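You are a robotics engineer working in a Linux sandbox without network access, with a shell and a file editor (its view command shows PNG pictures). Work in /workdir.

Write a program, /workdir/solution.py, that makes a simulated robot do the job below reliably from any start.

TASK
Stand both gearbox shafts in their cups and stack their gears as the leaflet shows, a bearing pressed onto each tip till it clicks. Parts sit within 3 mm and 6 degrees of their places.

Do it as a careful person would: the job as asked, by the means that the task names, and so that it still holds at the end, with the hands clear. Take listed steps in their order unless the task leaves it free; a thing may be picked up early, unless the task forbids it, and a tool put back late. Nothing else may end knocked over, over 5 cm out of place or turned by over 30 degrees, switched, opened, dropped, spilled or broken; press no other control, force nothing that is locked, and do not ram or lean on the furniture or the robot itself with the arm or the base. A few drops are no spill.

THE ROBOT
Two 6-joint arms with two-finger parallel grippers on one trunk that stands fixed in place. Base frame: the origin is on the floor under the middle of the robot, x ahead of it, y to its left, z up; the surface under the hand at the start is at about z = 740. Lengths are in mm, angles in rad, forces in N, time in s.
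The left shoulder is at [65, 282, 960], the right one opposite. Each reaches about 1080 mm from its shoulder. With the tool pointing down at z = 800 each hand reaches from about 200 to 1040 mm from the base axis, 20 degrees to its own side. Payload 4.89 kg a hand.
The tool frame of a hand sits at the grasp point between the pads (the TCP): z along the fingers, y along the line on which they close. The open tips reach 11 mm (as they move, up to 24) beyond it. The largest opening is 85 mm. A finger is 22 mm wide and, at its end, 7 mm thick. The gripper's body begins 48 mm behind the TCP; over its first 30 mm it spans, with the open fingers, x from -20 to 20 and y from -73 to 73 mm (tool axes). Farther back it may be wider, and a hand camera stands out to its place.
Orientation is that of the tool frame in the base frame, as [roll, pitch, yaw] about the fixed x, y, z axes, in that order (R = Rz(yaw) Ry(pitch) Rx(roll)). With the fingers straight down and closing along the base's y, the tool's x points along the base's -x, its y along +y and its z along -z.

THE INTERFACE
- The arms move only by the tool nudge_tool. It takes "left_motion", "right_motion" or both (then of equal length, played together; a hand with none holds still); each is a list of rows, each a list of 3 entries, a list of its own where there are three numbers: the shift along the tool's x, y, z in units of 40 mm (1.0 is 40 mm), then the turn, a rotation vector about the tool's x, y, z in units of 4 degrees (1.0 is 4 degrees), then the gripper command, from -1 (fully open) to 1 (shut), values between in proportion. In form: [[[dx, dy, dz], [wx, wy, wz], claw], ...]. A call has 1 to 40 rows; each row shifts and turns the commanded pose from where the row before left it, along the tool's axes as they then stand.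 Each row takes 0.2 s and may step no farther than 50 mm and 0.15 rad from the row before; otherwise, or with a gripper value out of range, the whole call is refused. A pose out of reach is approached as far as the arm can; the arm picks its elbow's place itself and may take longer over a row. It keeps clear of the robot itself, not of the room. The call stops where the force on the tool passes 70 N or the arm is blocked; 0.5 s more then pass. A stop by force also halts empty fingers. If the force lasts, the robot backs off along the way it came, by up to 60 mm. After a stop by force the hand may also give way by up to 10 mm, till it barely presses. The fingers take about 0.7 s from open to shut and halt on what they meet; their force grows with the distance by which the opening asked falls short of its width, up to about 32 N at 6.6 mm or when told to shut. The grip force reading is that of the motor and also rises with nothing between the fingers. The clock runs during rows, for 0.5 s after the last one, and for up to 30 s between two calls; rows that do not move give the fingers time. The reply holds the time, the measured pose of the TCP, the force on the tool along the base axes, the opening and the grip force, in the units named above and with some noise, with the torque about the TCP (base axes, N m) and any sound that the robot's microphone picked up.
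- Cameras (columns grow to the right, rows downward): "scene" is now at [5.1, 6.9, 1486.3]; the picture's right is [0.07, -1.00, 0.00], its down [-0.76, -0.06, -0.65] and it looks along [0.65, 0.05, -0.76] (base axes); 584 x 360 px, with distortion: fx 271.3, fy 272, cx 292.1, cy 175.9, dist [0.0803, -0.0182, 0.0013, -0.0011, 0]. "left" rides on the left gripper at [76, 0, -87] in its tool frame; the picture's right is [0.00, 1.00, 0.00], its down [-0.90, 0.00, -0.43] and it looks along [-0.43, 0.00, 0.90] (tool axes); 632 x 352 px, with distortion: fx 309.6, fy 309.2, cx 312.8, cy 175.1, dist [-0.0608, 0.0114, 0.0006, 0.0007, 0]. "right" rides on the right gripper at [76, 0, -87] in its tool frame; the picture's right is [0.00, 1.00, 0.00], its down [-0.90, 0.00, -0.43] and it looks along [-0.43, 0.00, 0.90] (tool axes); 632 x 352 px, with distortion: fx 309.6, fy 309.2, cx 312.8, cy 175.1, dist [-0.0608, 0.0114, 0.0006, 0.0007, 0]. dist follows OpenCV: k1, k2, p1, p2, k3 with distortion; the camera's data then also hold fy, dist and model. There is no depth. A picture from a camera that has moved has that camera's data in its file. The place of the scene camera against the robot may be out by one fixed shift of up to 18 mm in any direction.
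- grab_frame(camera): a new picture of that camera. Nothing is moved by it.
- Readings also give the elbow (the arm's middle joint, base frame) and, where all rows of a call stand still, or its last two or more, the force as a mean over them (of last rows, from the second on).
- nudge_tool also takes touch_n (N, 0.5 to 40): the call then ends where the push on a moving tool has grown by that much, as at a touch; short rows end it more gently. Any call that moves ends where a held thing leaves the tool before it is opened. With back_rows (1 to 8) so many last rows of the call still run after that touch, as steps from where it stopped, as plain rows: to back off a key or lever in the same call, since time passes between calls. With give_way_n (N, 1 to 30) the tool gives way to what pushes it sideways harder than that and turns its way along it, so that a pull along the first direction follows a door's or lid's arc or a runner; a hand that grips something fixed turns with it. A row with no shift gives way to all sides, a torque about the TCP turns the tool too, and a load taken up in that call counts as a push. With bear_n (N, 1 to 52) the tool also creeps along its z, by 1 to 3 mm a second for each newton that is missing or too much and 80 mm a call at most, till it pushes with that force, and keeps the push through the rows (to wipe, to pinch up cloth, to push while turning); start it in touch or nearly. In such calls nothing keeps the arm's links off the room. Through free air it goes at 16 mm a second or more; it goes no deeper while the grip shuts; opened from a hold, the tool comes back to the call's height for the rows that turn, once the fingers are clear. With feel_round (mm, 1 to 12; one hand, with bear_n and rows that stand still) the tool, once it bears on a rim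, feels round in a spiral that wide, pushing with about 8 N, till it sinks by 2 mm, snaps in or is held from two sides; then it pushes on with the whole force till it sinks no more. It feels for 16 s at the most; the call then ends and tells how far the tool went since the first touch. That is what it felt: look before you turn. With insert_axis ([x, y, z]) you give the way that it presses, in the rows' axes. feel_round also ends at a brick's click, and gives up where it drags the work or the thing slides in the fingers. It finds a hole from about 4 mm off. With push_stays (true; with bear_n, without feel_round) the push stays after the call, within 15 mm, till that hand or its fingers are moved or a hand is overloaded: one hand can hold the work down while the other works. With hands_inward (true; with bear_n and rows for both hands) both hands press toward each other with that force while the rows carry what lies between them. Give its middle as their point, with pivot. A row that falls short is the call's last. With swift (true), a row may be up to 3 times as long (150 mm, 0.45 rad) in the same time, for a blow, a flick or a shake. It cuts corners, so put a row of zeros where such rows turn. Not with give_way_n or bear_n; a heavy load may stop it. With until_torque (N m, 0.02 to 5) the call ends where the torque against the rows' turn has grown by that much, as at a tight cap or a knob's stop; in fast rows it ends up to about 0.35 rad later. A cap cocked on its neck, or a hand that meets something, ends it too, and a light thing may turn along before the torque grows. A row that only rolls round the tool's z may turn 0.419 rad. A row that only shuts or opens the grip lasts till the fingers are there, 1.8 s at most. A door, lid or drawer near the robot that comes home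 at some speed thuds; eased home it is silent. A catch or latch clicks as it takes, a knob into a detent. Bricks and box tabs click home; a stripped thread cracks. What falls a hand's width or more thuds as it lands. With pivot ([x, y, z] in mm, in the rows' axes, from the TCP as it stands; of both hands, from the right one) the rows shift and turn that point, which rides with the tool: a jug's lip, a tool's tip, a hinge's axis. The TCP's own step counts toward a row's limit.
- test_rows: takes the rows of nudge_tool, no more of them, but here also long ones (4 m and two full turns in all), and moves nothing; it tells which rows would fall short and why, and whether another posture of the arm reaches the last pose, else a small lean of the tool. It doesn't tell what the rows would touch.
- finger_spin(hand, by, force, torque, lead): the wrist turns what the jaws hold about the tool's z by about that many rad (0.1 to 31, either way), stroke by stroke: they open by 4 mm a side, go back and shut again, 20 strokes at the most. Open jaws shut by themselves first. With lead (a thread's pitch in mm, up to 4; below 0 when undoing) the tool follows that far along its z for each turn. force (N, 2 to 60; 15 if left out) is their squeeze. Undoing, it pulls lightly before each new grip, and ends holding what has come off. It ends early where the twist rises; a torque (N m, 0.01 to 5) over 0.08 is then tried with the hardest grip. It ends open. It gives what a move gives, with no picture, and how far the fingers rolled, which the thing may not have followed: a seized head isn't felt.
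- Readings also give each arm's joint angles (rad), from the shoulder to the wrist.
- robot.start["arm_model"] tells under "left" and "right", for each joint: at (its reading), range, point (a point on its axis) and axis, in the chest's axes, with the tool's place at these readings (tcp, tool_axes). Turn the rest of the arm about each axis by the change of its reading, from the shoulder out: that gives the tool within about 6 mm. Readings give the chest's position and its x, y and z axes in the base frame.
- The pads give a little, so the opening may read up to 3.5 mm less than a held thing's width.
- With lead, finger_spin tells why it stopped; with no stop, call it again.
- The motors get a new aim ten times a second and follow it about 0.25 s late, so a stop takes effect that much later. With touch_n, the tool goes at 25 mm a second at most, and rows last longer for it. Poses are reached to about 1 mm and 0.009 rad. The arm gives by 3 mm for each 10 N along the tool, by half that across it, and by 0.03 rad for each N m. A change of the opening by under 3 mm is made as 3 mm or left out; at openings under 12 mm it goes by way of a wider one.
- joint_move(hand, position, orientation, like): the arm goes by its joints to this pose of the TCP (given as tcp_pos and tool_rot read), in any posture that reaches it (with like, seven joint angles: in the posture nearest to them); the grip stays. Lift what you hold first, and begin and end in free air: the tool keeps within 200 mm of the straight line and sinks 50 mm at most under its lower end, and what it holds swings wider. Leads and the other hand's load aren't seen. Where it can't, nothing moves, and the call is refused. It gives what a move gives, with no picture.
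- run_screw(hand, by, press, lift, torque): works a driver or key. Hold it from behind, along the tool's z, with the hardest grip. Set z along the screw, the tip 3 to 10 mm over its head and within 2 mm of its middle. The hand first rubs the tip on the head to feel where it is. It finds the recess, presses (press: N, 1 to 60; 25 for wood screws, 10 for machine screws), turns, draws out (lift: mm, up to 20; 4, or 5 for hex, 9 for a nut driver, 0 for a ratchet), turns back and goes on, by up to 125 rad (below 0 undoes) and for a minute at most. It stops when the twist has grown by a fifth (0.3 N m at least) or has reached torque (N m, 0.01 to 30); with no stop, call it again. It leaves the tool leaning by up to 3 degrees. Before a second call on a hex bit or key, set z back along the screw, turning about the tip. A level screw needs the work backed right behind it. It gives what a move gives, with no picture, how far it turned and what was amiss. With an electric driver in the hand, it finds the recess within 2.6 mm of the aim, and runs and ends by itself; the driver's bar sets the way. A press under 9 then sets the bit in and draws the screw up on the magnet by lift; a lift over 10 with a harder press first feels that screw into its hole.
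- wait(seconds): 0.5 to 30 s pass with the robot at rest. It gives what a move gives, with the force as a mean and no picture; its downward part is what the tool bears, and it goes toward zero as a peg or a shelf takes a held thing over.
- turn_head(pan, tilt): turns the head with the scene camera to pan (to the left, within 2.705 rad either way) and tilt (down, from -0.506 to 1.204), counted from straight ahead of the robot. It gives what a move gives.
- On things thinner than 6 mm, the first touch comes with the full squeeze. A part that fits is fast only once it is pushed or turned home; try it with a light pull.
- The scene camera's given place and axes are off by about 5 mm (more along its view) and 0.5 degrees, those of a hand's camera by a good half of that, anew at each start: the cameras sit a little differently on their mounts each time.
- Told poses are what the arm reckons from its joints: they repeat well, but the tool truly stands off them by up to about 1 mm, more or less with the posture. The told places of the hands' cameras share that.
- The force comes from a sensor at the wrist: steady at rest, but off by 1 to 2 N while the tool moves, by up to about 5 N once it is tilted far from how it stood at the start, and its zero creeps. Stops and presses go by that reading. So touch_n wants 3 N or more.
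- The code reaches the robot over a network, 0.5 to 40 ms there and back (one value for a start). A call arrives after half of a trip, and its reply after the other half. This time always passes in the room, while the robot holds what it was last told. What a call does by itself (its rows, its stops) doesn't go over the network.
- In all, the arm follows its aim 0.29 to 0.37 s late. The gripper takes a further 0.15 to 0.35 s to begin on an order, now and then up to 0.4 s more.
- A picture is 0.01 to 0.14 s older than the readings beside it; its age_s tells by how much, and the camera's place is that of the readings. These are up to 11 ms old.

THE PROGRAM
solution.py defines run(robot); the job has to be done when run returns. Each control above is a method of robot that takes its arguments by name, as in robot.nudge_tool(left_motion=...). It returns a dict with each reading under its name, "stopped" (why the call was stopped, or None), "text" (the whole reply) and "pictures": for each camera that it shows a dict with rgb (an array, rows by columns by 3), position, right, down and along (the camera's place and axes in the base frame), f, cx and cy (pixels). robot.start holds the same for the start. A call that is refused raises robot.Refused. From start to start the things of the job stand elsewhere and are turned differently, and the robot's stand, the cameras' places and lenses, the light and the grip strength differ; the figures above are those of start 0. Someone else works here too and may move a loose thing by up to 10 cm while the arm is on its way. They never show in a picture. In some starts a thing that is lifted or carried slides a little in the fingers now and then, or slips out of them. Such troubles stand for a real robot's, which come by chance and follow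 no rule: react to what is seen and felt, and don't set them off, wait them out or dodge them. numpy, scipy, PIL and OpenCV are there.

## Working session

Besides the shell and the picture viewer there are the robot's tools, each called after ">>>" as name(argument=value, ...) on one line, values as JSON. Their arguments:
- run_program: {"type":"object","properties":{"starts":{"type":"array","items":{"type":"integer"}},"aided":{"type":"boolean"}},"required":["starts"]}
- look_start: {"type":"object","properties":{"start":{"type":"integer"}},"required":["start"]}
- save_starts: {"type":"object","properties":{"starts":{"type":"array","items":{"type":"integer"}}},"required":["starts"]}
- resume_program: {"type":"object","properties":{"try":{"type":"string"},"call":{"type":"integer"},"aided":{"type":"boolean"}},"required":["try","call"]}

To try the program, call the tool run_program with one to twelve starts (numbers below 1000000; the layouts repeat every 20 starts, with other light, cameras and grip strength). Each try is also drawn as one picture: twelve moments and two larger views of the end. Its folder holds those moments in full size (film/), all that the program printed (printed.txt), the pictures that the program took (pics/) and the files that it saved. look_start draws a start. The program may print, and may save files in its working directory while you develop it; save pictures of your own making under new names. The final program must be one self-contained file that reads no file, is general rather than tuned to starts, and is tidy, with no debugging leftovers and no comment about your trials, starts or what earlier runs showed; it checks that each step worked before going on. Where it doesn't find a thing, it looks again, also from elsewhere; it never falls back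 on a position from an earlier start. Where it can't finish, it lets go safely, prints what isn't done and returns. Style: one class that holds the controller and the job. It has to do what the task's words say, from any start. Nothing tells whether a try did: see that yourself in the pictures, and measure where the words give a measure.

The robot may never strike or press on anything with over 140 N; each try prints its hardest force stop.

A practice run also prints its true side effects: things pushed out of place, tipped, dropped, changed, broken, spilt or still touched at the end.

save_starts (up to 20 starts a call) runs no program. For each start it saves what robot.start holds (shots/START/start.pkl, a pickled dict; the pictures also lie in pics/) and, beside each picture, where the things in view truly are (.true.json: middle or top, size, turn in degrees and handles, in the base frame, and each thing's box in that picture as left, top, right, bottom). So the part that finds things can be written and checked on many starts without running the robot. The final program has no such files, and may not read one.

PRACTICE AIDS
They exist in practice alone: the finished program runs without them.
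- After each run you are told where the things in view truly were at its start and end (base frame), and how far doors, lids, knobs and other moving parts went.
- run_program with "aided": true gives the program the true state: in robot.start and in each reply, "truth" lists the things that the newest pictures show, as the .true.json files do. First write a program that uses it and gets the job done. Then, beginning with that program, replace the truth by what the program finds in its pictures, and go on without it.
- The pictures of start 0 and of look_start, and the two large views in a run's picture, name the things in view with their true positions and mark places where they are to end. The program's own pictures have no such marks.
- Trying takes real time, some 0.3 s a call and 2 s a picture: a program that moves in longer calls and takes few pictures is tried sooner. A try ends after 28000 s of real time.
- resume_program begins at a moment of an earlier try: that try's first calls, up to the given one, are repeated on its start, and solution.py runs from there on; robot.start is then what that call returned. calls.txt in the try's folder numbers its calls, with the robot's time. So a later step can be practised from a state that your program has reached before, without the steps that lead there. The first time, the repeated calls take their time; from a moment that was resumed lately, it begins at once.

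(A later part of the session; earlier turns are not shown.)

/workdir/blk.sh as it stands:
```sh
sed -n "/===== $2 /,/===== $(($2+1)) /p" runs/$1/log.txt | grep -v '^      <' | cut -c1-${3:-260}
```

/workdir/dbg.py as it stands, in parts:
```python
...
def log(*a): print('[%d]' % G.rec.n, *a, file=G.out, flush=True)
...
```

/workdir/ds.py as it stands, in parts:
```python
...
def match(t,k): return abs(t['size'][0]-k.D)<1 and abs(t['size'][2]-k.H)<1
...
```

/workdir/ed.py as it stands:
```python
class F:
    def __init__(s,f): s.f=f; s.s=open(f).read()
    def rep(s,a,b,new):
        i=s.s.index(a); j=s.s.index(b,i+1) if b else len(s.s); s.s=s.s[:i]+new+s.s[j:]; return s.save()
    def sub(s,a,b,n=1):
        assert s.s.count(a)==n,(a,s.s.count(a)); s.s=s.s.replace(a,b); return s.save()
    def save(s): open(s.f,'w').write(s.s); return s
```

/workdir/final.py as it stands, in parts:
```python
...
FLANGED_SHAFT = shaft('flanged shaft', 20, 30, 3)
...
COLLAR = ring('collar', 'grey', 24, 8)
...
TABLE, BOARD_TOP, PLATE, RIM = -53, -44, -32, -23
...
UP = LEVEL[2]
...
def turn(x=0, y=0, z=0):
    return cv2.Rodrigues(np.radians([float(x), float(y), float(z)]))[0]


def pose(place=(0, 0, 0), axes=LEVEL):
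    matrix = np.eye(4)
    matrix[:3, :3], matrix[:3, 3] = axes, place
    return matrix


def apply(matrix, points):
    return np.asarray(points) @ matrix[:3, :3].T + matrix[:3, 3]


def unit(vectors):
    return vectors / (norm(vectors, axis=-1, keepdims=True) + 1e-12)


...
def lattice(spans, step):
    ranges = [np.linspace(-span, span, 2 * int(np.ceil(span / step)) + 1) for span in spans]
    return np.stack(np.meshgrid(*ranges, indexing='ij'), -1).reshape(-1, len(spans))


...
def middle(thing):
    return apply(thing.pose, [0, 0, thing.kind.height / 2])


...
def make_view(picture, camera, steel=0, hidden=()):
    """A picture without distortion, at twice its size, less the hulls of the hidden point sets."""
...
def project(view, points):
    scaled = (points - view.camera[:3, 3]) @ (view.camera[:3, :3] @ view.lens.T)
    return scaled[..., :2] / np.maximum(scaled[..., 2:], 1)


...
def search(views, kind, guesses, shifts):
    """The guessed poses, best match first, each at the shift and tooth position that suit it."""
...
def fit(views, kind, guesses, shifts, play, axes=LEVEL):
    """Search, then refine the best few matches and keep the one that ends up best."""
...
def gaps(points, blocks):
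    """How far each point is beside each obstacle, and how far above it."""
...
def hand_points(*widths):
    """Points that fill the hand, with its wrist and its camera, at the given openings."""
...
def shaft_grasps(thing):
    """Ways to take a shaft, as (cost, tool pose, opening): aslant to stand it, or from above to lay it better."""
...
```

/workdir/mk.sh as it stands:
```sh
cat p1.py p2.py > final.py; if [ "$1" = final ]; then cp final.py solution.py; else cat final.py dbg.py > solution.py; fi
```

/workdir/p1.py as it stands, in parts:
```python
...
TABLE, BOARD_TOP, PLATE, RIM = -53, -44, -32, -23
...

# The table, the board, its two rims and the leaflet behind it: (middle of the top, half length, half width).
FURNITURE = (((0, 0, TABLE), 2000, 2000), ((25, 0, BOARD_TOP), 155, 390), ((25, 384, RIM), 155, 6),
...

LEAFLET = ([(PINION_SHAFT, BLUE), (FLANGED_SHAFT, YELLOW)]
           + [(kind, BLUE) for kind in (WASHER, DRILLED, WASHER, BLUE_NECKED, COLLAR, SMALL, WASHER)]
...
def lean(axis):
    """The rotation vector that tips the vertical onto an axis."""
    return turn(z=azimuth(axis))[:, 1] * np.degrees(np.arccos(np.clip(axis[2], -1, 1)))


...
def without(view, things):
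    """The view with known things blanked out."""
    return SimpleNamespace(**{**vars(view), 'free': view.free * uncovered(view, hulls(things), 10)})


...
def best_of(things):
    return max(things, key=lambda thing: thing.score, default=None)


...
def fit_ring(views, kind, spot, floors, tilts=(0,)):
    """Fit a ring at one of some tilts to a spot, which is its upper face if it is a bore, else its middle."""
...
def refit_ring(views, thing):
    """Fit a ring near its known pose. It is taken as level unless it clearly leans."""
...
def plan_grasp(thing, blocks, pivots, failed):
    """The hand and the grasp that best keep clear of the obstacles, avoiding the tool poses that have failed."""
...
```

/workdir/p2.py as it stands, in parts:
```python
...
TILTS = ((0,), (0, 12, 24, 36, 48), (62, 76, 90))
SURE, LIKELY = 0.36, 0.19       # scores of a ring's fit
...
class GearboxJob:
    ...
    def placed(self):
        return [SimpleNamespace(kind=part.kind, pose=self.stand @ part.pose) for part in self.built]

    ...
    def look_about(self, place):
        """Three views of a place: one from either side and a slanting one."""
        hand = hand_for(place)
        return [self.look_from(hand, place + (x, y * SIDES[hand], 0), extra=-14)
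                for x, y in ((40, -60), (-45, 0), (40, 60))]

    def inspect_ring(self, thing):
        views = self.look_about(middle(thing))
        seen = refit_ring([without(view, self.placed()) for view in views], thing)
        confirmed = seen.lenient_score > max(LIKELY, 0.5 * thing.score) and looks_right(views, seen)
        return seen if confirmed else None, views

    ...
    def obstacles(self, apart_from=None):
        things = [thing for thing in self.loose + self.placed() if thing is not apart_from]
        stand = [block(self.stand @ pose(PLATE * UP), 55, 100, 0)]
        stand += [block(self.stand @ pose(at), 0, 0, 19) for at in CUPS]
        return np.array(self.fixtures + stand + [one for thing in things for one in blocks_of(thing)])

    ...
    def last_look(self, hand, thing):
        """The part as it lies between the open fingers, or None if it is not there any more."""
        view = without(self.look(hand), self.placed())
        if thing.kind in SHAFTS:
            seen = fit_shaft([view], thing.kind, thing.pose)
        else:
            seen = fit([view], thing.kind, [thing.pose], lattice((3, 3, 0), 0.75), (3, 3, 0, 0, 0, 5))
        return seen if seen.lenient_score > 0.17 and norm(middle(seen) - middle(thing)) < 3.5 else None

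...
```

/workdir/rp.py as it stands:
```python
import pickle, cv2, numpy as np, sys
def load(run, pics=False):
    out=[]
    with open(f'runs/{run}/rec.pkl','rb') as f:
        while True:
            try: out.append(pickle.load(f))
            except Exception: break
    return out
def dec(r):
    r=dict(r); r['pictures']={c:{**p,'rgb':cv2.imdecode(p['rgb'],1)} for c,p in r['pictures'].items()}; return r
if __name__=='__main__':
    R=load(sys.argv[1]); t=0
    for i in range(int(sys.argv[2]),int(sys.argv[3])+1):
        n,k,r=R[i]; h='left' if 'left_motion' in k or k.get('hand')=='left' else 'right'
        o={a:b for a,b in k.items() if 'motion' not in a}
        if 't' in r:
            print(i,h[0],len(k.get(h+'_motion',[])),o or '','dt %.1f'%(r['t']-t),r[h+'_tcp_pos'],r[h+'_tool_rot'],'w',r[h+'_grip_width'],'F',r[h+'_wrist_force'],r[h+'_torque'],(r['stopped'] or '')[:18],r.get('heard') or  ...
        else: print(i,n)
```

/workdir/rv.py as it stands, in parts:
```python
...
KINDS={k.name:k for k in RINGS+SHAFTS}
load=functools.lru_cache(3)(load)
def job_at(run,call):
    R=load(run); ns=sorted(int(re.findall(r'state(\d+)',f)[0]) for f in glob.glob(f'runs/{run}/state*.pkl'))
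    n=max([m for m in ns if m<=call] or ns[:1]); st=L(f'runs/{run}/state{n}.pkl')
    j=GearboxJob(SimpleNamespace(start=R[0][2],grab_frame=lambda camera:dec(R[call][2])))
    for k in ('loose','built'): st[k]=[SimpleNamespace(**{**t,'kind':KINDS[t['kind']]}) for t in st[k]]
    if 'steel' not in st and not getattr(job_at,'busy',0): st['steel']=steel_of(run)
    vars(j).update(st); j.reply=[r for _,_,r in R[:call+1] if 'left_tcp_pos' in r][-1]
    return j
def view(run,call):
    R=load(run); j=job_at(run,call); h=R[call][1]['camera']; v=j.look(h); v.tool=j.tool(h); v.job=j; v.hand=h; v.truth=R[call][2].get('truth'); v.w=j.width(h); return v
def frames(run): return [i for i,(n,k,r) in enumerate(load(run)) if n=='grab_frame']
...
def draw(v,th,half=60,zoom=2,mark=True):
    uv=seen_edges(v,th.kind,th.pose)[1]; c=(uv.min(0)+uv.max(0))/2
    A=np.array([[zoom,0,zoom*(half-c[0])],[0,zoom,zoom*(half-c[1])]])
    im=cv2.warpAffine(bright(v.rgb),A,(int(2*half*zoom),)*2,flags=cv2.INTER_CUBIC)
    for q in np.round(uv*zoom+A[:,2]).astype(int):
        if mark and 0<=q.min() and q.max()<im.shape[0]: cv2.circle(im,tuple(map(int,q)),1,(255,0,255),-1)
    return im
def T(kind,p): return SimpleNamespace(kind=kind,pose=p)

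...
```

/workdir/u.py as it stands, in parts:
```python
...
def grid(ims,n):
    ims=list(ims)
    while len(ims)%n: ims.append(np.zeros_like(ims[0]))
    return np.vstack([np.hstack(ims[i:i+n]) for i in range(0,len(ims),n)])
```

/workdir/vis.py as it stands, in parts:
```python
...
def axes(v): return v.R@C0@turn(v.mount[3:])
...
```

```bash
cd /workdir && sh blk.sh 030_start103 1 190 | head -16; sh blk.sh 030_start116 6 190 | head -17;  sh blk.sh 030_start109 13 190 | head -13; sh blk.sh 030_start113 16 190 | head -5
```

```text
[119] ===== 1 flanged shaft t 209.3
[127] inspect_shaft <flanged shaft [866.7  -0.4 763.4] lean[99.   7.3] s0.44 err[0.7 1.6 0.4]/92> -> (<flanged shaft [866.6  -0.1 762.3] lean[98.8  2.4] s0.54 err[ 0.6  1.9 -0.7]/92>,(v,v,v)
[127] plan_grasp  -> <yaw -88 lean[ 0. -0.] open 25 room 2.3 cost 76.0 z 782.3>  
[129]     ! None  REACH [864.5, 9.6, 921.5]
[129] touch left [866.5   2.8 786.8] 28 0 # -> None  
[129] gauge_shaft <flanged shaft [866.6  -0.1 762.3] lean[98.8  2.4] s0.54 err[ 0.6  1.9 -0.7]/92> <yaw -88 lean[ 0. -0.] open 25 room 2.3 cost 76.0 z 782.3> -> None  
[129] plan_grasp  -> <yaw -88 lean[ 0. -0.] open 25 room 2.3 cost 76.0 z 782.3>  
[133] last_look  -> <flanged shaft [866.6   2.6 762.7] lean[98.8  0.5] s0.44 err[ 0.6  4.6 -0.3]/92>  
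[135] pick  -> True <flanged shaft [867.    3.  778.2] lean[99.   2.6] s0.00 err[-0.   5.  -1.8]/91> in hand [-9.4  0.  20.8] 
[135] deliver 1 -> False  
[136]     ! None  REACH [864.4, 14.1, 931.9]
[137]     ! None  REACH [863.2, 13.9, 942.7]
[141]       feel left 18.4 h -36.4 F [0.2, -0.7, -1.4] [0.08, 0.02, 0.03] <flanged shaft [515.7 140.1 756.4] lean[-90.2   0.2] s0.00 err[-0.3 -3.9 -2.6]/82> in hand [-9.4  0.  20.8]
[141] lay_down  -> None  
[150] notice (v,v,v) -> None missing []
[156] inspect_shaft <flanged shaft [515.7 140.1 756.4] lean[-90.2   0.2] s0.00 err[ 2.7 -2.9  4.4]/95> -> (<flanged shaft [513.9 144.  751.3] lean[-94.3   0.7] s0.61 err[ 0.9  1.  -0.7]/95>,
[363] ===== 6 collar t 632.2
[370] inspect_ring <collar [501.7  72.9 750.6] lean[  0.1 -44.2] s0.36 err[ 0.7 -0.1 -0.4]/43> -> (<collar [501.7  72.7 749.2] lean[ -0.1 -40.7] s0.39 err[ 0.7 -0.3 -1.8]/43>,(v,v,v))  
[370] plan_grasp  -> <yaw 0 lean[ -0.1 -40.7] open 33 room 3.7 cost 11.3 z 768.0>  
[374] last_look  -> None  
[376] pick  -> False  
[383] inspect_ring <collar [501.7  72.7 749.2] lean[ -0.1 -40.7] s0.39 err[ 0.7 -0.3 -1.8]/43> -> (<collar [501.9  73.  749.2] lean[ -0.2 -41.1] s0.40 err[ 0.9  0.  -1.8]/43>,(v,v,v))  
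[383] plan_grasp  -> <yaw 0 lean[ -0.2 -41.1] open 33 room 3.6 cost 17.6 z 767.9>  
[387] last_look  -> None  
[389] pick  -> False  
[396] inspect_ring <collar [501.9  73.  749.2] lean[ -0.2 -41.1] s0.40 err[ 0.9  0.  -1.8]/43> -> (<collar [501.6  72.8 749. ] lean[ -0.6 -40.8] s0.37 err[ 0.6 -0.2 -2. ]/43>,(v,v,v))  
[396] plan_grasp  -> <yaw 0 lean[ -0.6 -40.8] open 33 room 3.8 cost 23.5 z 767.8>  
[400] last_look  -> None  
[402] pick  -> False  
[409] inspect_ring <collar [501.6  72.8 749. ] lean[ -0.6 -40.8] s0.37 err[ 0.6 -0.2 -2. ]/43> -> (<collar [501.7  72.7 749.5] lean[  0.4 -41.5] s0.39 err[ 0.7 -0.3 -1.5]/43>,(v,v,v))  
[409] plan_grasp  -> <yaw 0 lean[  0.4 -11.5] open 33 room 3.3 cost 18.3 z 773.8>  
[413] last_look  -> <collar [501.5  72.5 749.5] lean[  0.3 -41.5] s0.23 err[ 0.5 -0.5 -1.5]/43>  
[415] pick  -> True <collar [501.4  72.8 764.8] lean[  0.6 -41.5] s0.00 err[ 0.4 -0.2 -1.2]/43> in hand [-0.2  0.  25.6] 
[728] ===== 13 collar t 1221.6
[735] inspect_ring <collar [585.4 198.9 757.8] lean[0. 0.] s0.37 err[-0.6 -2.1 -1.2]/40> -> (<collar [586.4 200.3 756.3] lean[0. 0.] s0.25 err[ 0.4 -0.7 -2.7]/40>,(v,v,v))  
[735] plan_grasp  -> <yaw 59 lean[ 0. -0.] open 33 room 3.9 cost 0.7 z 776.0>  
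[739] last_look  -> None  
[741] pick  -> False  
[748] inspect_ring <collar [586.4 200.3 756.3] lean[0. 0.] s0.25 err[ 0.4 -0.7 -2.7]/40> -> (<collar [586.2 200.1 756.5] lean[0. 0.] s0.25 err[ 0.2 -0.9 -2.5]/40>,(v,v,v))  
[748] plan_grasp  -> <yaw 90 lean[ 0. -0.] open 33 room 3.7 cost 5.5 z 776.2>  
[752] last_look  -> None  
[754] pick  -> False  
[761] inspect_ring <collar [586.2 200.1 756.5] lean[0. 0.] s0.25 err[ 0.2 -0.9 -2.5]/40> -> (<collar [586.2 200.  756.6] lean[0. 0.] s0.23 err[ 0.2 -1.  -2.4]/40>,(v,v,v))  
[761] plan_grasp  -> <yaw 59 lean[ 0. -0.] open 33 room 4.2 cost 6.7 z 776.3>  
[765] last_look  -> <collar [587.  202.7 756.6] lean[0. 0.] s0.20 err[ 1.   1.7 -2.4]/40>  
[767] pick  -> True <collar [587.5 202.4 772.6] lean[0. 0.] s0.00 err[ 0.5  2.4 -3.4]/40> in hand [-3.1  0.  19.9] 
[792] ===== 16 thrust washer t 1193.3
[799] inspect_ring <thrust washer [494.5 -59.9 763.4] lean[0. 0.] s0.58 err[ 5.5 -7.9  3.4]/51> -> (None,(v,v,v))  
[799] notice (v,v,v) -> None missing []
[805] inspect_ring <thrust washer [488.7 -52.  760.1] lean[-42.1 -28.6] s0.44 err[-0.3  0.   0.1]/51> -> (<thrust washer [488.7 -51.9 759.6] lean[-41.9 -28.7] s0.43 err[-0.3  0.1 -0.4]/51>,(
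[805] plan_grasp  -> <yaw -59 lean[-28.8 -21.2] open 37 room 3.3 cost 11.3 z 777.0>  
```

```bash
cd /workdir && cat rv.py dd.py | head -80; grep -h "plan_grasp.*lean\[-\?4[67]" runs/02[89]_*/log.txt runs/030_*/log.txt | sed 's/.*room/room/' | awk '{print $2}' | sort -n | uniq -c | tr '\n' ' '
```

```text
import glob, re, functools
from final import *
import final as S
from rp import load, dec
from u import L,W,grid
np.set_printoptions(precision=2,suppress=True,linewidth=200)
KINDS={k.name:k for k in RINGS+SHAFTS}
load=functools.lru_cache(3)(load)
def job_at(run,call):
    R=load(run); ns=sorted(int(re.findall(r'state(\d+)',f)[0]) for f in glob.glob(f'runs/{run}/state*.pkl'))
    n=max([m for m in ns if m<=call] or ns[:1]); st=L(f'runs/{run}/state{n}.pkl')
    j=GearboxJob(SimpleNamespace(start=R[0][2],grab_frame=lambda camera:dec(R[call][2])))
    for k in ('loose','built'): st[k]=[SimpleNamespace(**{**t,'kind':KINDS[t['kind']]}) for t in st[k]]
    if 'steel' not in st and not getattr(job_at,'busy',0): st['steel']=steel_of(run)
    vars(j).update(st); j.reply=[r for _,_,r in R[:call+1] if 'left_tcp_pos' in r][-1]
    return j
def view(run,call):
    R=load(run); j=job_at(run,call); h=R[call][1]['camera']; v=j.look(h); v.tool=j.tool(h); v.job=j; v.hand=h; v.truth=R[call][2].get('truth'); v.w=j.width(h); return v
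def frames(run): return [i for i,(n,k,r) in enumerate(load(run)) if n=='grab_frame']
def bright(im): return (255*(im/255.)**.6).astype(np.uint8)
def draw(v,th,half=60,zoom=2,mark=True):
    uv=seen_edges(v,th.kind,th.pose)[1]; c=(uv.min(0)+uv.max(0))/2
    A=np.array([[zoom,0,zoom*(half-c[0])],[0,zoom,zoom*(half-c[1])]])
    im=cv2.warpAffine(bright(v.rgb),A,(int(2*half*zoom),)*2,flags=cv2.INTER_CUBIC)
    for q in np.round(uv*zoom+A[:,2]).astype(int):
        if mark and 0<=q.min() and q.max()<im.shape[0]: cv2.circle(im,tuple(map(int,q)),1,(255,0,255),-1)
    return im
def T(kind,p): return SimpleNamespace(kind=kind,pose=p)

@functools.lru_cache(None)
def steel_of(r):
    job_at.busy=1; n=min(int(re.findall(r'state(\d+)',f)[0]) for f in glob.glob(f'runs/{r}/state*.pkl')); fr=[c for c in frames(r) if c<=n]
    vs={h:view(r,[c for c in fr[:-12] if load(r)[c][1]['camera']==h][-1]) for h in SIDES}; job_at.busy=0
    return {h:steel_tint(v,v.job.stand) for h,v in vs.items()}
from rv import *
import time
RUNS=[f'019_start{s}' for s in (22,24,25,26,27,28,29,32,33,34,38)]
def kind_of(t):
    n=t['name']
    if n=='necked gear': return BLUE_NECKED if t['size'][0]<40 else STEEL_NECKED
    return KINDS.get({'shaft collar':'collar','gear bush':'bush','shaft bearing':'bearing'}.get(n,n))
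def floors_of(j): return np.array([block(j.board@pose((27,0,TABLE)),2000,2000,0),block(j.board@pose((27,0,BOARD_TOP)),152,390,0),block(j.stand@pose(PLATE*UP),55,100,0)])
def survey_calls(r):
    n=int(re.findall(r'\[(\d+)\] SURVEY',open(f'runs/{r}/log.txt').read())[0]); return [c for c in frames(r) if c>n]
def truths(r):
    out=[]
    for c in survey_calls(r)[::-1]:
        for t in load(r)[c][2]['truth']:
            if kind_of(t) and all(norm(np.subtract(t['centre'],o['centre']))>3 or o['name']!=t['name'] for o in out): out.append(t)
    return out
def closes(r):
    fr=frames(r); T_=truths(r)
    for n,c in re.findall(r'\[(\d+)\] CLOSE .*\[(.*)\]',open(f'runs/{r}/log.txt').read()):
        i=fr.index(int(n)); c=np.array(c.split(),float); yield min(T_,key=lambda t:norm(t['centre']-c)),fr[i-1:i+1]
      2 -0.1       2 -0.0       2 0.5       2 0.8       2 0.9       2 1.2       2 1.4       4 1.6       4 1.7       2 1.8       4 1.9       6 2.0       2 2.1       6 2.2       4 2.3       2 2.4       4 2.5       2 2.6       2 2.7       2 2.8       2 2.9       5 3.1       3 3.2      12 3.3      14 3.4       9 3.5       4 3.6       9 3.7       6 3.8       7 3.9       4 4.0       5 4.1       3 4.2       3 4.3       1 4.4       2 4.5       1 4.6       1 4.7       1 5.0 
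```

```bash
cd /workdir && cat > t30.py <<'EOF'
from dd import *
r='030_start103'; fr=frames(r); print(fr[:20])
ims=[]
for c in fr[1:16]:
    v=view(r,c); im=cv2.resize(v.rgb,None,fx=.33,fy=.33,interpolation=cv2.INTER_AREA); cv2.putText(im,str(c),(5,20),0,.7,(255,0,0),2); ims.append(im)
W('a',grid(ims,4))
r='030_start116'; ims=[]
for c in (366,368,370,374,413):
    if c in frames(r):
        v=view(r,c); th=T(COLLAR,pose((501.7,72.7,749.2),turn(y=-40.7))@pose(-4*UP)); ims+= [draw(v,th,110,1.3,False)]
        s=fit([v], COLLAR, [th.pose], lattice((3, 3, 0), 0.75), (3, 3, 0, 0, 0, 5)); print(c,s.score,s.lenient_score,middle(s)); ims+=[draw(v,s,110,1.3)]
W('b',grid(ims,4))
EOF
python t30.py
```

```text
[3, 5, 7, 10, 14, 17, 20, 24, 27, 35, 38, 42, 45, 48, 52, 55, 62, 64, 66, 68]
366 0.3822364622966223 0.386097088146 [502.03  72.97 749.2 ]
368 0.4442134446025846 0.4442134446025846 [501.58  72.54 749.2 ]
370 0.3378887660840909 0.3425645655453293 [501.49  72.8  749.2 ]
374 0.229798274413703 0.23633687318238172 [505.31  72.63 749.2 ]
413 0.2913587858338753 0.2913587858338753 [501.77  72.34 749.2 ]
```

View /workdir/v/a.png

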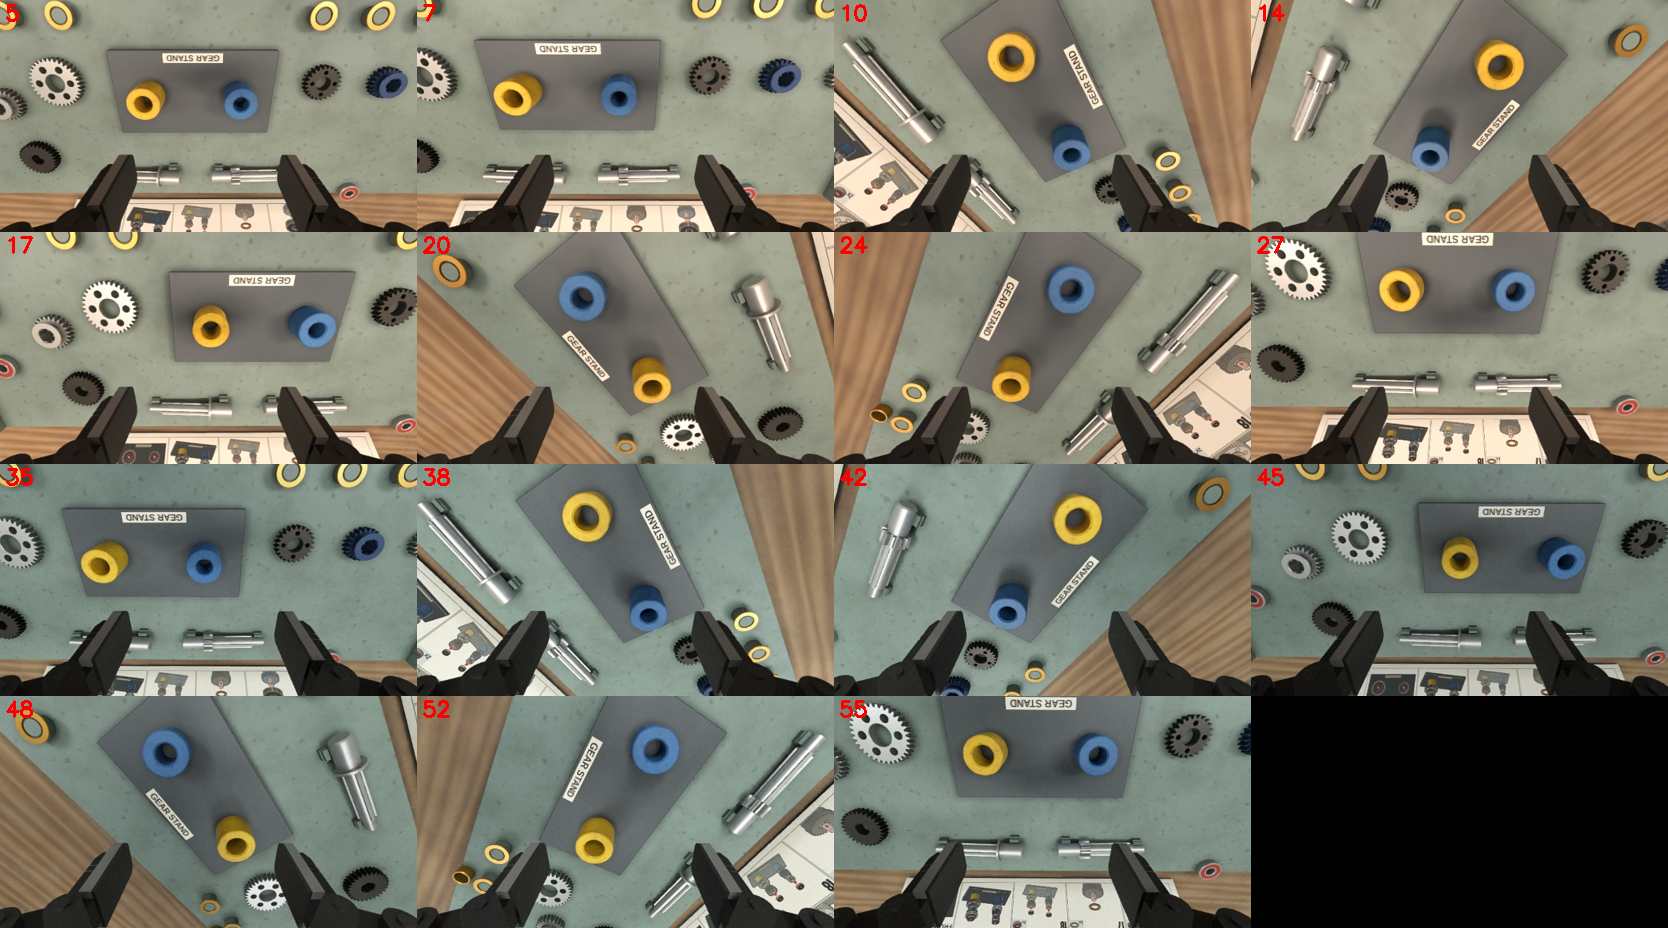

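View /workdir/v/b.png

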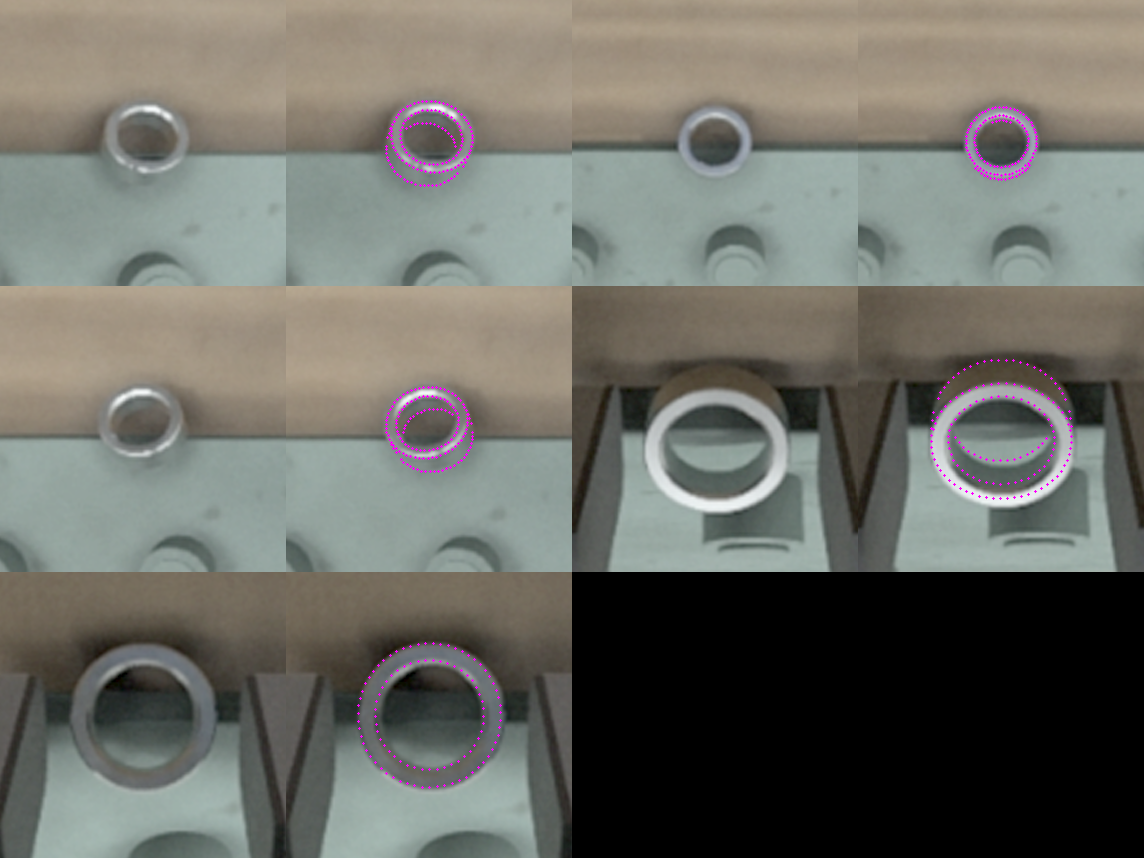

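```bash
cd /workdir && cat > t30.py <<'EOF'
from dd import *
ims=[]
for r in ('030_start103','030_start106'):
    p=dec(load(r)[3][2])['pictures']['scene']; v=make_view(p,pose(p['position'],np.c_[p['right'],p['down'],p['along']])); j=job_at(r,90)
    im=v.rgb.copy()
    g=im.astype(int); m=((g.min(2)>175)&(g[...,0]>g[...,2]+3)).astype(np.uint8)
    c=project(v,apply(j.board,(230,0,50))).astype(int); x0,y0=c[0]-200,max(c[1]-120,0)
    ims.append(cv2.resize(im[y0:y0+240,x0:x0+400],None,fx=2,fy=2,interpolation=cv2.INTER_CUBIC)); print(x0,y0)
W('a',grid(ims,2))
EOF
python t30.py
```

```text
424 109
367 109
```

View /workdir/v/a.png

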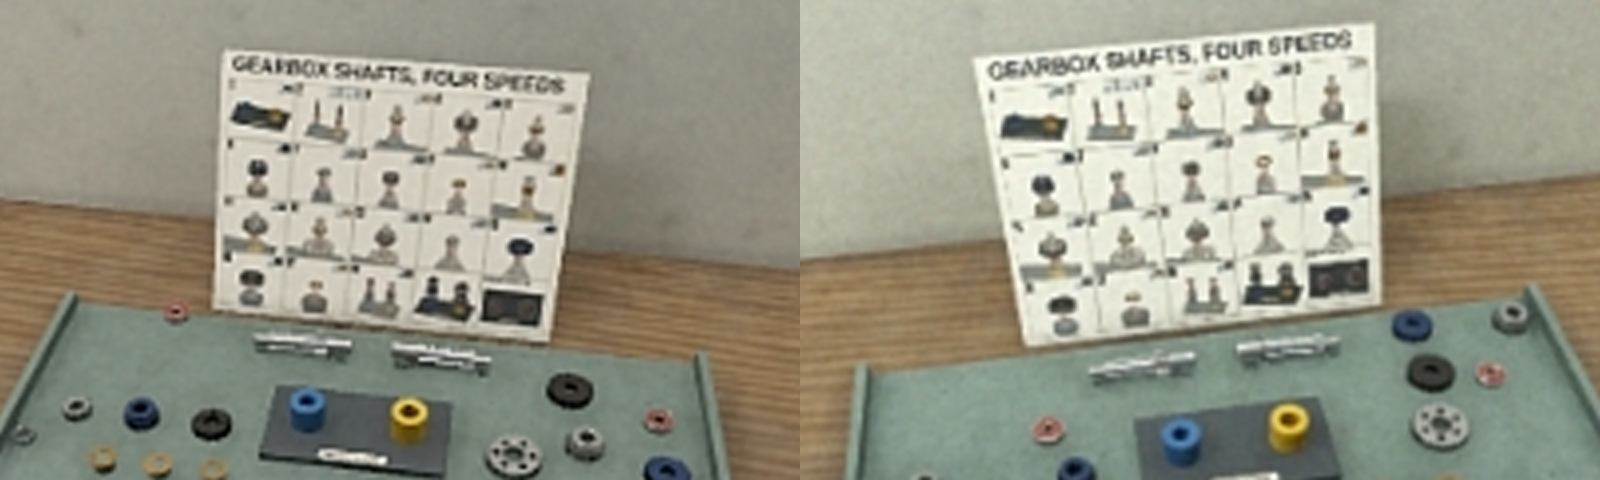

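```bash
cd /workdir && cat > t30.py <<'EOF'
from dd import *
for r,o,px in (('030_start103',(424,109),[(213,307),(549,343),(590,72),(224,48)]),('030_start106',(367,109),[(1027-800,346),(1381-800,303),(1373-800,22),(974-800,58)])):
    p=dec(load(r)[3][2])['pictures']['scene']; v=make_view(p,pose(p['position'],np.c_[p['right'],p['down'],p['along']])); j=job_at(r,90)
    px=np.array(px)/2+o
    def f(q):
        x0,y0,w,x1,z1=q
        return (project(v,apply(j.board,[(x0,y0+w,TABLE),(x0,y0-w,TABLE),(x1,y0-w,z1),(x1,y0+w,z1)]))-px).ravel()
    s=least_squares(f,(200,0,200,300,200)); print(s.x,s.fun)
j=job_at('030_start103',125)
th=T(FLANGED_SHAFT,pose((866.6,-0.1,762.3),turn(98.8,2.4))@pose(-59*UP))
b=j.obstacles([t for t in j.loose if t.kind is FLANGED_SHAFT][0])
for cost,tool,op in sorted(shaft_grasps(th),key=lambda c:c[0])[:12]:
    P=hand_points(op,16); be,ab=gaps(apply(tool,P),b); g=np.maximum(be,2*ab); i,k=np.unravel_index(g.argmin(),g.shape); print(round(cost,1),op,g.min().round(1),P[i],b[k])
EOF
python t30.py
```

```text
[199.66  21.26 211.28 352.12 209.61] [-0.32 -0.15 -0.76  0.    0.61  1.04  0.38 -0.96]
[207.15  -0.7  210.32 360.49 206.07] [-0.41 -0.01 -0.14  0.09  0.15  0.23  0.34 -0.28]
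0.0 36 -4.7 [-16.  66. -78.] [1030.26   79.45  993.09    1.     -0.    100.    320.      0.  ]
0.7 36 -4.7 [-16.  66. -78.] [1030.26   79.45  993.09    1.     -0.    100.    320.      0.  ]
1.0 25 -2.8 [  -5.45   60.   -300.  ] [1030.26   79.45  993.09    1.     -0.    100.    320.      0.  ]
1.4 36 -4.7 [-16.  66. -78.] [1030.26   79.45  993.09    1.     -0.    100.    320.      0.  ]
1.7 25 -2.8 [  -5.45   60.   -300.  ] [1030.26   79.45  993.09    1.     -0.    100.    320.      0.  ]
2.0 36 -4.8 [-16.  66. -78.] [1030.26   79.45  993.09    1.     -0.    100.    320.      0.  ]
2.0 36 -4.5 [-16.  66. -78.] [1030.26   79.45  993.09    1.     -0.    100.    320.      0.  ]
2.1 36 -4.7 [-16.  66. -78.] [1030.26   79.45  993.09    1.     -0.    100.    320.      0.  ]
2.4 25 -2.8 [  -5.45   60.   -300.  ] [1030.26   79.45  993.09    1.     -0.    100.    320.      0.  ]
2.7 36 -4.8 [-16.  66. -78.] [1030.26   79.45  993.09    1.     -0.    100.    320.      0.  ]
2.7 36 -4.5 [-16.  66. -78.] [1030.26   79.45  993.09    1.     -0.    100.    320.      0.  ]
2.8 36 -4.7 [-16.  66. -78.] [1030.26   79.45  993.09    1.     -0.    100.    320.      0.  ]
```

```bash
cd /workdir && cat > e.py <<'EOF'
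from ed import F
F('p1.py').rep('# The table, the board, its two rims','LEAFLET = ','''# The table, the board, its two rims and, in two steps, the leaflet that leans back behind it:
# (middle of the top, half length, half width).
FURNITURE = (((0, 0, TABLE), 2000, 2000), ((25, 0, BOARD_TOP), 155, 390), ((25, 384, RIM), 155, 6),
             ((25, -384, RIM), 155, 6), ((295, 0, -10), 100, 320), ((320, 0, 210), 100, 320))

''')
F('p2.py').sub('''            seen = fit([view], thing.kind, [thing.pose], lattice((3, 3, 0), 0.75), (3, 3, 0, 0, 0, 5))
''','''            axes = self.tool(hand)[:3, :3]
            seen = fit([view], thing.kind, [thing.pose], lattice((3, 3, 0), 0.75) @ axes.T, (3, 3, 0, 0, 0, 5), axes)
''').sub('''        views = self.look_about(middle(thing))
        seen = refit_ring([without(view, self.placed()) for view in views], thing)
''','''        """View a ring from three sides. One that fits badly may lean more than was thought."""
        views = [without(view, self.placed()) for view in self.look_about(middle(thing))]
        seen = refit_ring(views, thing)
        if seen.lenient_score < SURE:
            spot = SimpleNamespace(view=views[0], place=middle(thing), bore=False)
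            seen = best_of([seen, fit_ring(views, thing.kind, spot, self.obstacles(), TILTS[1])])
''')
EOF
python e.py && sh mk.sh && cat > t31.py <<'EOF'
# replay inspect_ring for weak fits, and last_look for tilted tools
from dd import *
import sys
def parse(s):
    m=re.match(r'<(.*?) \[(.*?)\] lean\[(.*?)\] s([\d.]+)',s); k=KINDS[m[1]]; c=np.array(m[2].split(),float); l=np.array(m[3].split(),float)
    t=T(k,pose(c,turn(*l))@pose(-k.height/2*UP)); t.score=float(m[4]); return t
for d in sorted(glob.glob('runs/030_*')+glob.glob('runs/025_start[0468]'))[int(sys.argv[1])::2]:
    r=d[5:]; log=open(d+'/log.txt').read(); fr=frames(r)
    for m in re.finditer(r'\[(\d+)\] inspect_ring (<.*?>) -> \((None|<.*?>)(.*\n.*plan_grasp.*lean\[(.*?)\].*\n\[(\d+)\] last_look  -> (\S+))?',log):
        n=int(m[1]); th=parse(m[2]); old=parse(m[3]) if m[3]!='None' else None
        def err(s,v):
            if not s: return 'None'
            t=min(v.truth,key=lambda t:norm(middle(s)-t['centre'])); return 's%.2f/%.2f e%s tilt %d/%d'%(s.score,getattr(s,'lenient_score',0),(middle(s)-t['centre']).round(1),norm(lean(s.pose[:3,2])),t['tilt'])
        if not old or old.score<0.36:
            vs=[view(r,c) for c in [f for f in fr if f<=n][-3:]]; j=vs[0].job; j.look_about=lambda p:vs
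            j.loose=[t for t in j.loose if t.kind is not th.kind]
            print(r,n,th.kind.name,'| old',err(old,vs[1]),'| new',err(j.inspect_ring(th)[0],vs[1]),flush=True)
        if m[4] and norm(np.array(m[5].split(),float))>10:
            v=view(r,int(m[6])); print('   LL',r,m[6],th.kind.name,m[5],m[7][:4],err(v.job.last_look(v.hand,old),v),flush=True)
EOF
(timeout 570 python t31.py 0 > o0.txt 2>&1 &  timeout 570 python t31.py 1 > o1.txt 2>&1; wait); cat o0.txt o1.txt | sed 's/_start/_/' | sort | cut -c1-170
```

```text
   LL 025_0 422 bush   0.6 -27.1 <bus s0.26/0.27 e[ 2.4  0.  -2.5] tilt 27/31
   LL 025_4 498 bush  42.3 -15.9 <bus s0.05/0.38 e[-0.5 -0.5 -0.4] tilt 89/90
   LL 025_6 241 drilled gear   0.3 -20.8 <dri s0.64/0.66 e[0.7 0.2 0.1] tilt 20/20
   LL 025_6 421 small gear -42.8  14.7 <sma None
   LL 025_6 617 steel necked gear 14.5 -3.9 <ste s0.39/0.44 e[0.2 0.9 0.2] tilt 0/0
   LL 025_6 665 plain gear   0. -15. <pla s0.43/0.52 e[-0.   0.5  0.2] tilt 0/0
   LL 030_100 520 bush  -0.3 -28.8 <bus s0.47/0.48 e[ 0.8  0.2 -0.5] tilt 28/31
   LL 030_100 566 bush 15. -0. <bus s0.41/0.46 e[-0.5  0.1  0.4] tilt 0/0
   LL 030_100 614 large drilled gear 12.2 -0.1 <lar s0.78/0.80 e[-0.5  0.2  0.7] tilt 12/12
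   LL 030_101 312 blue necked gear -15.   0. <blu s0.48/0.55 e[ 0.5 -0.6  0.2] tilt 0/0
   LL 030_101 440 small gear -15.   0. <sma s0.57/0.67 e[-0.1  0.2  0.2] tilt 0/0
   LL 030_101 543 large drilled gear   0. -15. <lar s0.65/0.77 e[ 0.2 -0.3 -0.1] tilt 0/0
   LL 030_101 567 large drilled gear 11.1 -6.9 <lar s0.66/0.68 e[ 0.2  0.1 -0.7] tilt 13/14
   LL 030_101 800 large plain gear 19.8 -0.2 <lar s0.53/0.55 e[0.2 0.4 0.4] tilt 19/161
   LL 030_102 218 drilled gear -29.    0.3 <dri s0.67/0.69 e[ 0.1 -0.4 -0.1] tilt 28/29
   LL 030_102 688 collar   3.7 -26.2 <col s0.32/0.32 e[ 3.4  0.5 -1.3] tilt 26/25
   LL 030_102 790 large plain gear 19.3 -0.3 <lar s0.35/0.36 e[-0.1  1.5 -1.2] tilt 19/18
   LL 030_103 245 drilled gear -16.6   0.2 <dri s0.79/0.82 e[ 0.4 -0.1 -0.3] tilt 16/16
   LL 030_103 347 blue necked gear 59.3  9.2 <blu s0.77/0.77 e[-0.6  0.3 -0.4] tilt 178/180
   LL 030_103 374 blue necked gear -45.6   1.4 None None
   LL 030_103 387 blue necked gear -45.7  -0.9 <blu s0.01/0.64 e[ 0.7 -0.1 -0.3] tilt 90/90
   LL 030_103 599 large drilled gear 32.4 -3.4 <lar s0.91/0.91 e[-0.   0.3  0.7] tilt 47/47
   LL 030_103 673 steel necked gear 17.9  1.2 <ste s0.47/0.51 e[-0.4  0.1 -0.1] tilt 17/18
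   LL 030_103 886 bearing   0. -15. <bea s0.43/0.50 e[172.  195.1 -53.6] tilt 0/0
   LL 030_103 910 bearing   0. -15. <bea s0.42/0.48 e[152.7 173.1 -53.1] tilt 0/0
   LL 030_106 198 drilled gear   0.7 -20.4 <dri s0.69/0.70 e[ 0.3 -0.1 -0.2] tilt 20/20
   LL 030_106 599 steel necked gear 14.5 -3.9 <ste s0.46/0.53 e[ 0.   1.5 -1.2] tilt 0/0
   LL 030_106 719 plain gear   0. -15. <pla s0.56/0.67 e[ 0.  -0.2 -0.4] tilt 0/0
   LL 030_106 801 large plain gear 21.1 -0.1 <lar s0.69/0.70 e[-0.2  0.3 -0.5] tilt 21/21
   LL 030_109 253 drilled gear   0. -15. <dri s0.45/0.55 e[ 0.8  0.1 -0.6] tilt 0/0
   LL 030_109 423 small gear -24.    0.2 None None
   LL 030_109 630 steel necked gear 51.9 30.  <ste s0.84/0.85 e[-0.7  0.  -0.2] tilt 179/180
   LL 030_109 658 steel necked gear 45.8 -0.6 None None
   LL 030_109 673 steel necked gear 45.7 -1.6 None None
   LL 030_109 713 steel necked gear -45.8  -1.1 <ste None
   LL 030_109 814 plain gear  -3.9 -14.5 <pla s0.38/0.47 e[ 0.1 -0.1 -0.7] tilt 0/0
   LL 030_109 838 plain gear -12.3   4.  <pla s0.37/0.43 e[ 0.5 -0.1 -2. ] tilt 23/23
   LL 030_112 224 drilled gear   0.2 -18.9 <dri s0.74/0.76 e[0.7 0.2 0.1] tilt 18/19
   LL 030_112 363 collar -33.   -9.8 <col s0.54/0.55 e[0.4 0.1 0.3] tilt 34/34
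   LL 030_112 680 collar  -7.3 -15.6 <col s0.35/0.35 e[ 2.9  0.7 -1.4] tilt 28/30
   LL 030_112 917 bearing   0. -15. <bea s0.39/0.45 e[ 141.2 -139.   -48.2] tilt 0/0
   LL 030_113 230 drilled gear   0. -15. <dri s0.57/0.69 e[-0.3  0.  -0.6] tilt 0/0
   LL 030_113 351 collar  3.9 14.5 <col s0.37/0.37 e[-1.1  0.4  0.2] tilt 0/0
   LL 030_113 526 large drilled gear 15.5 -0.2 <lar s0.72/0.74 e[-0.2 -0.3 -0.5] tilt 15/15
   LL 030_113 654 collar -45.1 -21.6 <col s0.37/0.38 e[-0.1 -0.5 -1. ] tilt 50/48
   LL 030_113 681 plain gear   0. -15. <pla s0.49/0.58 e[-0.7 -0.1 -0.8] tilt 0/0
   LL 030_113 705 plain gear 16.4  0.6 <pla s0.49/0.50 e[-0.5  0.9 -0.8] tilt 16/17
   LL 030_113 810 thrust washer -28.8 -21.2 <thr s0.58/0.58 e[-0.1  0.2 -0.4] tilt 50/51
   LL 030_115 571 steel necked gear   0. -15. <ste s0.30/0.35 e[ 0.3  0.3 -0.6] tilt 0/0
   LL 030_115 745 large plain gear 19.7  0.  <lar s0.40/0.41 e[-0.9  1.9 -0.4] tilt 19/20
   LL 030_116 374 collar  -0.1 -40.7 None s0.39/0.40 e[ 1.9 -0.1 -0.8] tilt 40/43
   LL 030_116 387 collar  -0.2 -41.1 None s0.35/0.36 e[ 2.2 -0.3 -0.6] tilt 41/43
   LL 030_116 400 collar  -0.6 -40.8 None s0.41/0.42 e[ 2.  -0.3 -0.8] tilt 40/43
   LL 030_116 413 collar   0.4 -11.5 <col s0.31/0.31 e[ 0.7 -0.8 -1.5] tilt 41/43
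   LL 030_116 438 collar  -7.5 -13.  <col s0.25/0.30 e[-0.2 -0.7  0. ] tilt 0/0
   LL 030_116 579 bush   0. -15. <bus s0.32/0.36 e[-0.4 -0.3  0.1] tilt 0/0
   LL 030_116 654 steel necked gear   0. -15. <ste s0.30/0.35 e[ 0.6 -0.   0.4] tilt 0/0
   LL 030_116 678 steel necked gear 14.5  3.9 <ste s0.29/0.33 e[-0.3 -1.   0.1] tilt 0/0
   LL 030_116 780 plain gear 17.3 -0.  <pla s0.45/0.46 e[-0.7  0.2 -1. ] tilt 17/17
   LL 030_116 973 bearing 35.7  0.  <bea s0.51/0.53 e[ 12.5 -51.1 -40.1] tilt 35/0
   LL 030_117 238 drilled gear -17.3   0.7 <dri s0.69/0.71 e[-0.2 -0.9 -0.6] tilt 17/17
   LL 030_117 311 blue necked gear -27.   -0.8 <blu s0.43/0.45 e[ 0.7  0.1 -1.7] tilt 27/29
   LL 030_117 494 bush   0. -15. <bus s0.38/0.43 e[ 0.3  0.2 -0.5] tilt 0/180
   LL 030_117 542 large drilled gear 16.8 -0.1 <lar s0.79/0.81 e[-0.4  0.6  0.1] tilt 16/17
   LL 030_117 674 collar   1.6 -30.8 <col s0.18/0.18 e[-0.  -0.3 -0.5] tilt 45/37
   LL 030_117 776 large plain gear 14.7 -0.1 <lar s0.46/0.47 e[-0.6  0.4 -0.3] tilt 14/15
   LL 030_117 893 bearing   0. -15. <bea s0.42/0.47 e[ 137.5 -245.1  -49.1] tilt 0/180
   LL 030_118 424 collar   0. -15. <col s0.31/0.35 e[-0.  -0.6  1.4] tilt 0/0
   LL 030_118 898 bearing -15.   0. <bea s0.37/0.41 e[ 14.   35.4 -39.9] tilt 0/0
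   LL 030_118 929 bearing   0. -15. <bea s0.42/0.47 e[ 143.2 -188.8  -46.8] tilt 0/0
025_0 418 bush | old s0.30/0.00 e[ 1.   0.2 -3.2] tilt 27/31 | new s0.30/0.30 e[ 1.   0.2 -3.2] tilt 27/31
025_4 494 bush | old s0.10/0.00 e[-0.4 -0.3 -0.2] tilt 89/90 | new s0.10/0.36 e[-0.4 -0.3 -0.2] tilt 89/90
025_6 416 small gear | old s0.04/0.00 e[-0.1  0.3  0.2] tilt 89/90 | new None
030_101 202 drilled gear | old None | new None
030_103 370 blue necked gear | old s0.05/0.00 e[ 0.5 -0.9  3.3] tilt 90/90 | new None
030_103 383 blue necked gear | old s0.07/0.00 e[ 0.8 -0.1 -0.3] tilt 90/90 | new s0.07/0.50 e[ 0.7 -0.2 -0. ] tilt 90/90
030_106 383 small gear | old None | new None
030_109 432 small gear | old None | new None
030_109 653 steel necked gear | old s0.04/0.00 e[ 0.3  0.  -0.4] tilt 90/90 | new None
030_109 668 steel necked gear | old s0.07/0.00 e[ 0.  -0.2 -0.5] tilt 90/90 | new s0.07/0.37 e[ 0.  -0.2 -0.5] tilt 90/90
030_109 683 steel necked gear | old s0.06/0.00 e[ 0.2 -0.1  0.5] tilt 90/90 | new None
030_109 709 steel necked gear | old s0.06/0.00 e[-0.1  0.1 -0.7] tilt 90/90 | new None
030_109 735 collar | old s0.25/0.00 e[ 0.4 -0.7 -2.7] tilt 0/40 | new s0.45/0.46 e[0.5 0.4 0. ] tilt 42/40
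030_109 748 collar | old s0.25/0.00 e[ 0.2 -0.9 -2.5] tilt 0/40 | new s0.46/0.47 e[ 0.6  0.5 -0.1] tilt 41/40
030_109 761 collar | old s0.23/0.00 e[ 0.2 -1.  -2.4] tilt 0/40 | new s0.46/0.48 e[ 0.6  0.3 -0. ] tilt 43/40
030_113 341 collar | old None | new None
030_113 799 thrust washer | old None | new s0.44/0.47 e[-0.3  0.   0.1] tilt 50/51
030_115 202 drilled gear | old None | new None
030_117 204 drilled gear | old None | new None
030_117 670 collar | old s0.33/0.00 e[ 0.4  0.1 -0.2] tilt 45/37 | new s0.34/0.34 e[ 0.4  0.1 -0.2] tilt 45/37
```

```bash
cd /workdir && cat > e.py <<'EOF'
from ed import F
F('p2.py').sub('''            seen = best_of([seen, fit_ring(views, thing.kind, spot, self.obstacles(), TILTS[1])])
''','''            leaning = fit_ring(views, thing.kind, spot, self.obstacles(), TILTS[1])
            seen = leaning if leaning.score > SURE else seen
''')
EOF
python e.py && sh mk.sh && cat > t32.py <<'EOF'
from dd import *
exec(open('t31.py').read().split('for d in')[0])
ims=[]
for r,n in (('025_start6',421),('030_start103',374),('030_start103',387),('030_start109',658),('030_start109',673),('030_start109',713),('030_start109',423),('025_start4',498)):
    log=open(f'runs/{r}/log.txt').read()
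    m=re.search(r'-> \((<.*?>).*\n.*plan_grasp.*\n\[%d\] last_look'%n,log); th=parse(m[1]); v=view(r,n); axes=v.tool[:3,:3]
    s=fit([v], th.kind, [th.pose], lattice((3, 3, 0), 0.75) @ axes.T, (3, 3, 0, 0, 0, 5), axes)
    print(r,n,th.kind.name,'%.2f %.2f'%(s.score,s.lenient_score),(middle(s)-middle(th))@axes,'axis',th.pose[:3,2]@axes,'eye',unit(v.camera[:3,3]-middle(th))@th.pose[:3,2])
    ims.append(draw(v,s,130,1.3))
W('a',grid(ims,4))
EOF
python t32.py
```

```text
025_start6 421 small gear 0.01 0.12 [-0.03 -0.06 -0.  ] axis [-0.71 -0.   -0.71] eye 0.14326314786828667
030_start103 374 blue necked gear 0.00 0.00 [-1.75  0.43  0.  ] axis [-0.7   0.   -0.71] eye 0.10404456408868411
030_start103 387 blue necked gear 0.01 0.64 [ 0.03  0.1  -0.  ] axis [-0.71 -0.   -0.71] eye 0.10035815475836093
030_start109 658 steel necked gear 0.01 0.17 [-0.05 -0.38  0.  ] axis [-0.71 -0.   -0.71] eye 0.13287489252426105
030_start109 673 steel necked gear 0.00 0.07 [-0.1  -0.08 -0.  ] axis [-0.71 -0.   -0.71] eye 0.1346999114920833
030_start109 713 steel necked gear 0.00 0.16 [0.36 0.46 0.  ] axis [-0.71 -0.   -0.71] eye 0.11762943560336094
030_start109 423 small gear 0.03 0.03 [ 3.35  3.09 -0.  ] axis [-0.  0. -1.] eye 0.8083472965342283
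025_start4 498 bush 0.05 0.38 [-0.26  0.01  0.  ] axis [-0.71 -0.   -0.71] eye 0.146193847939362
```

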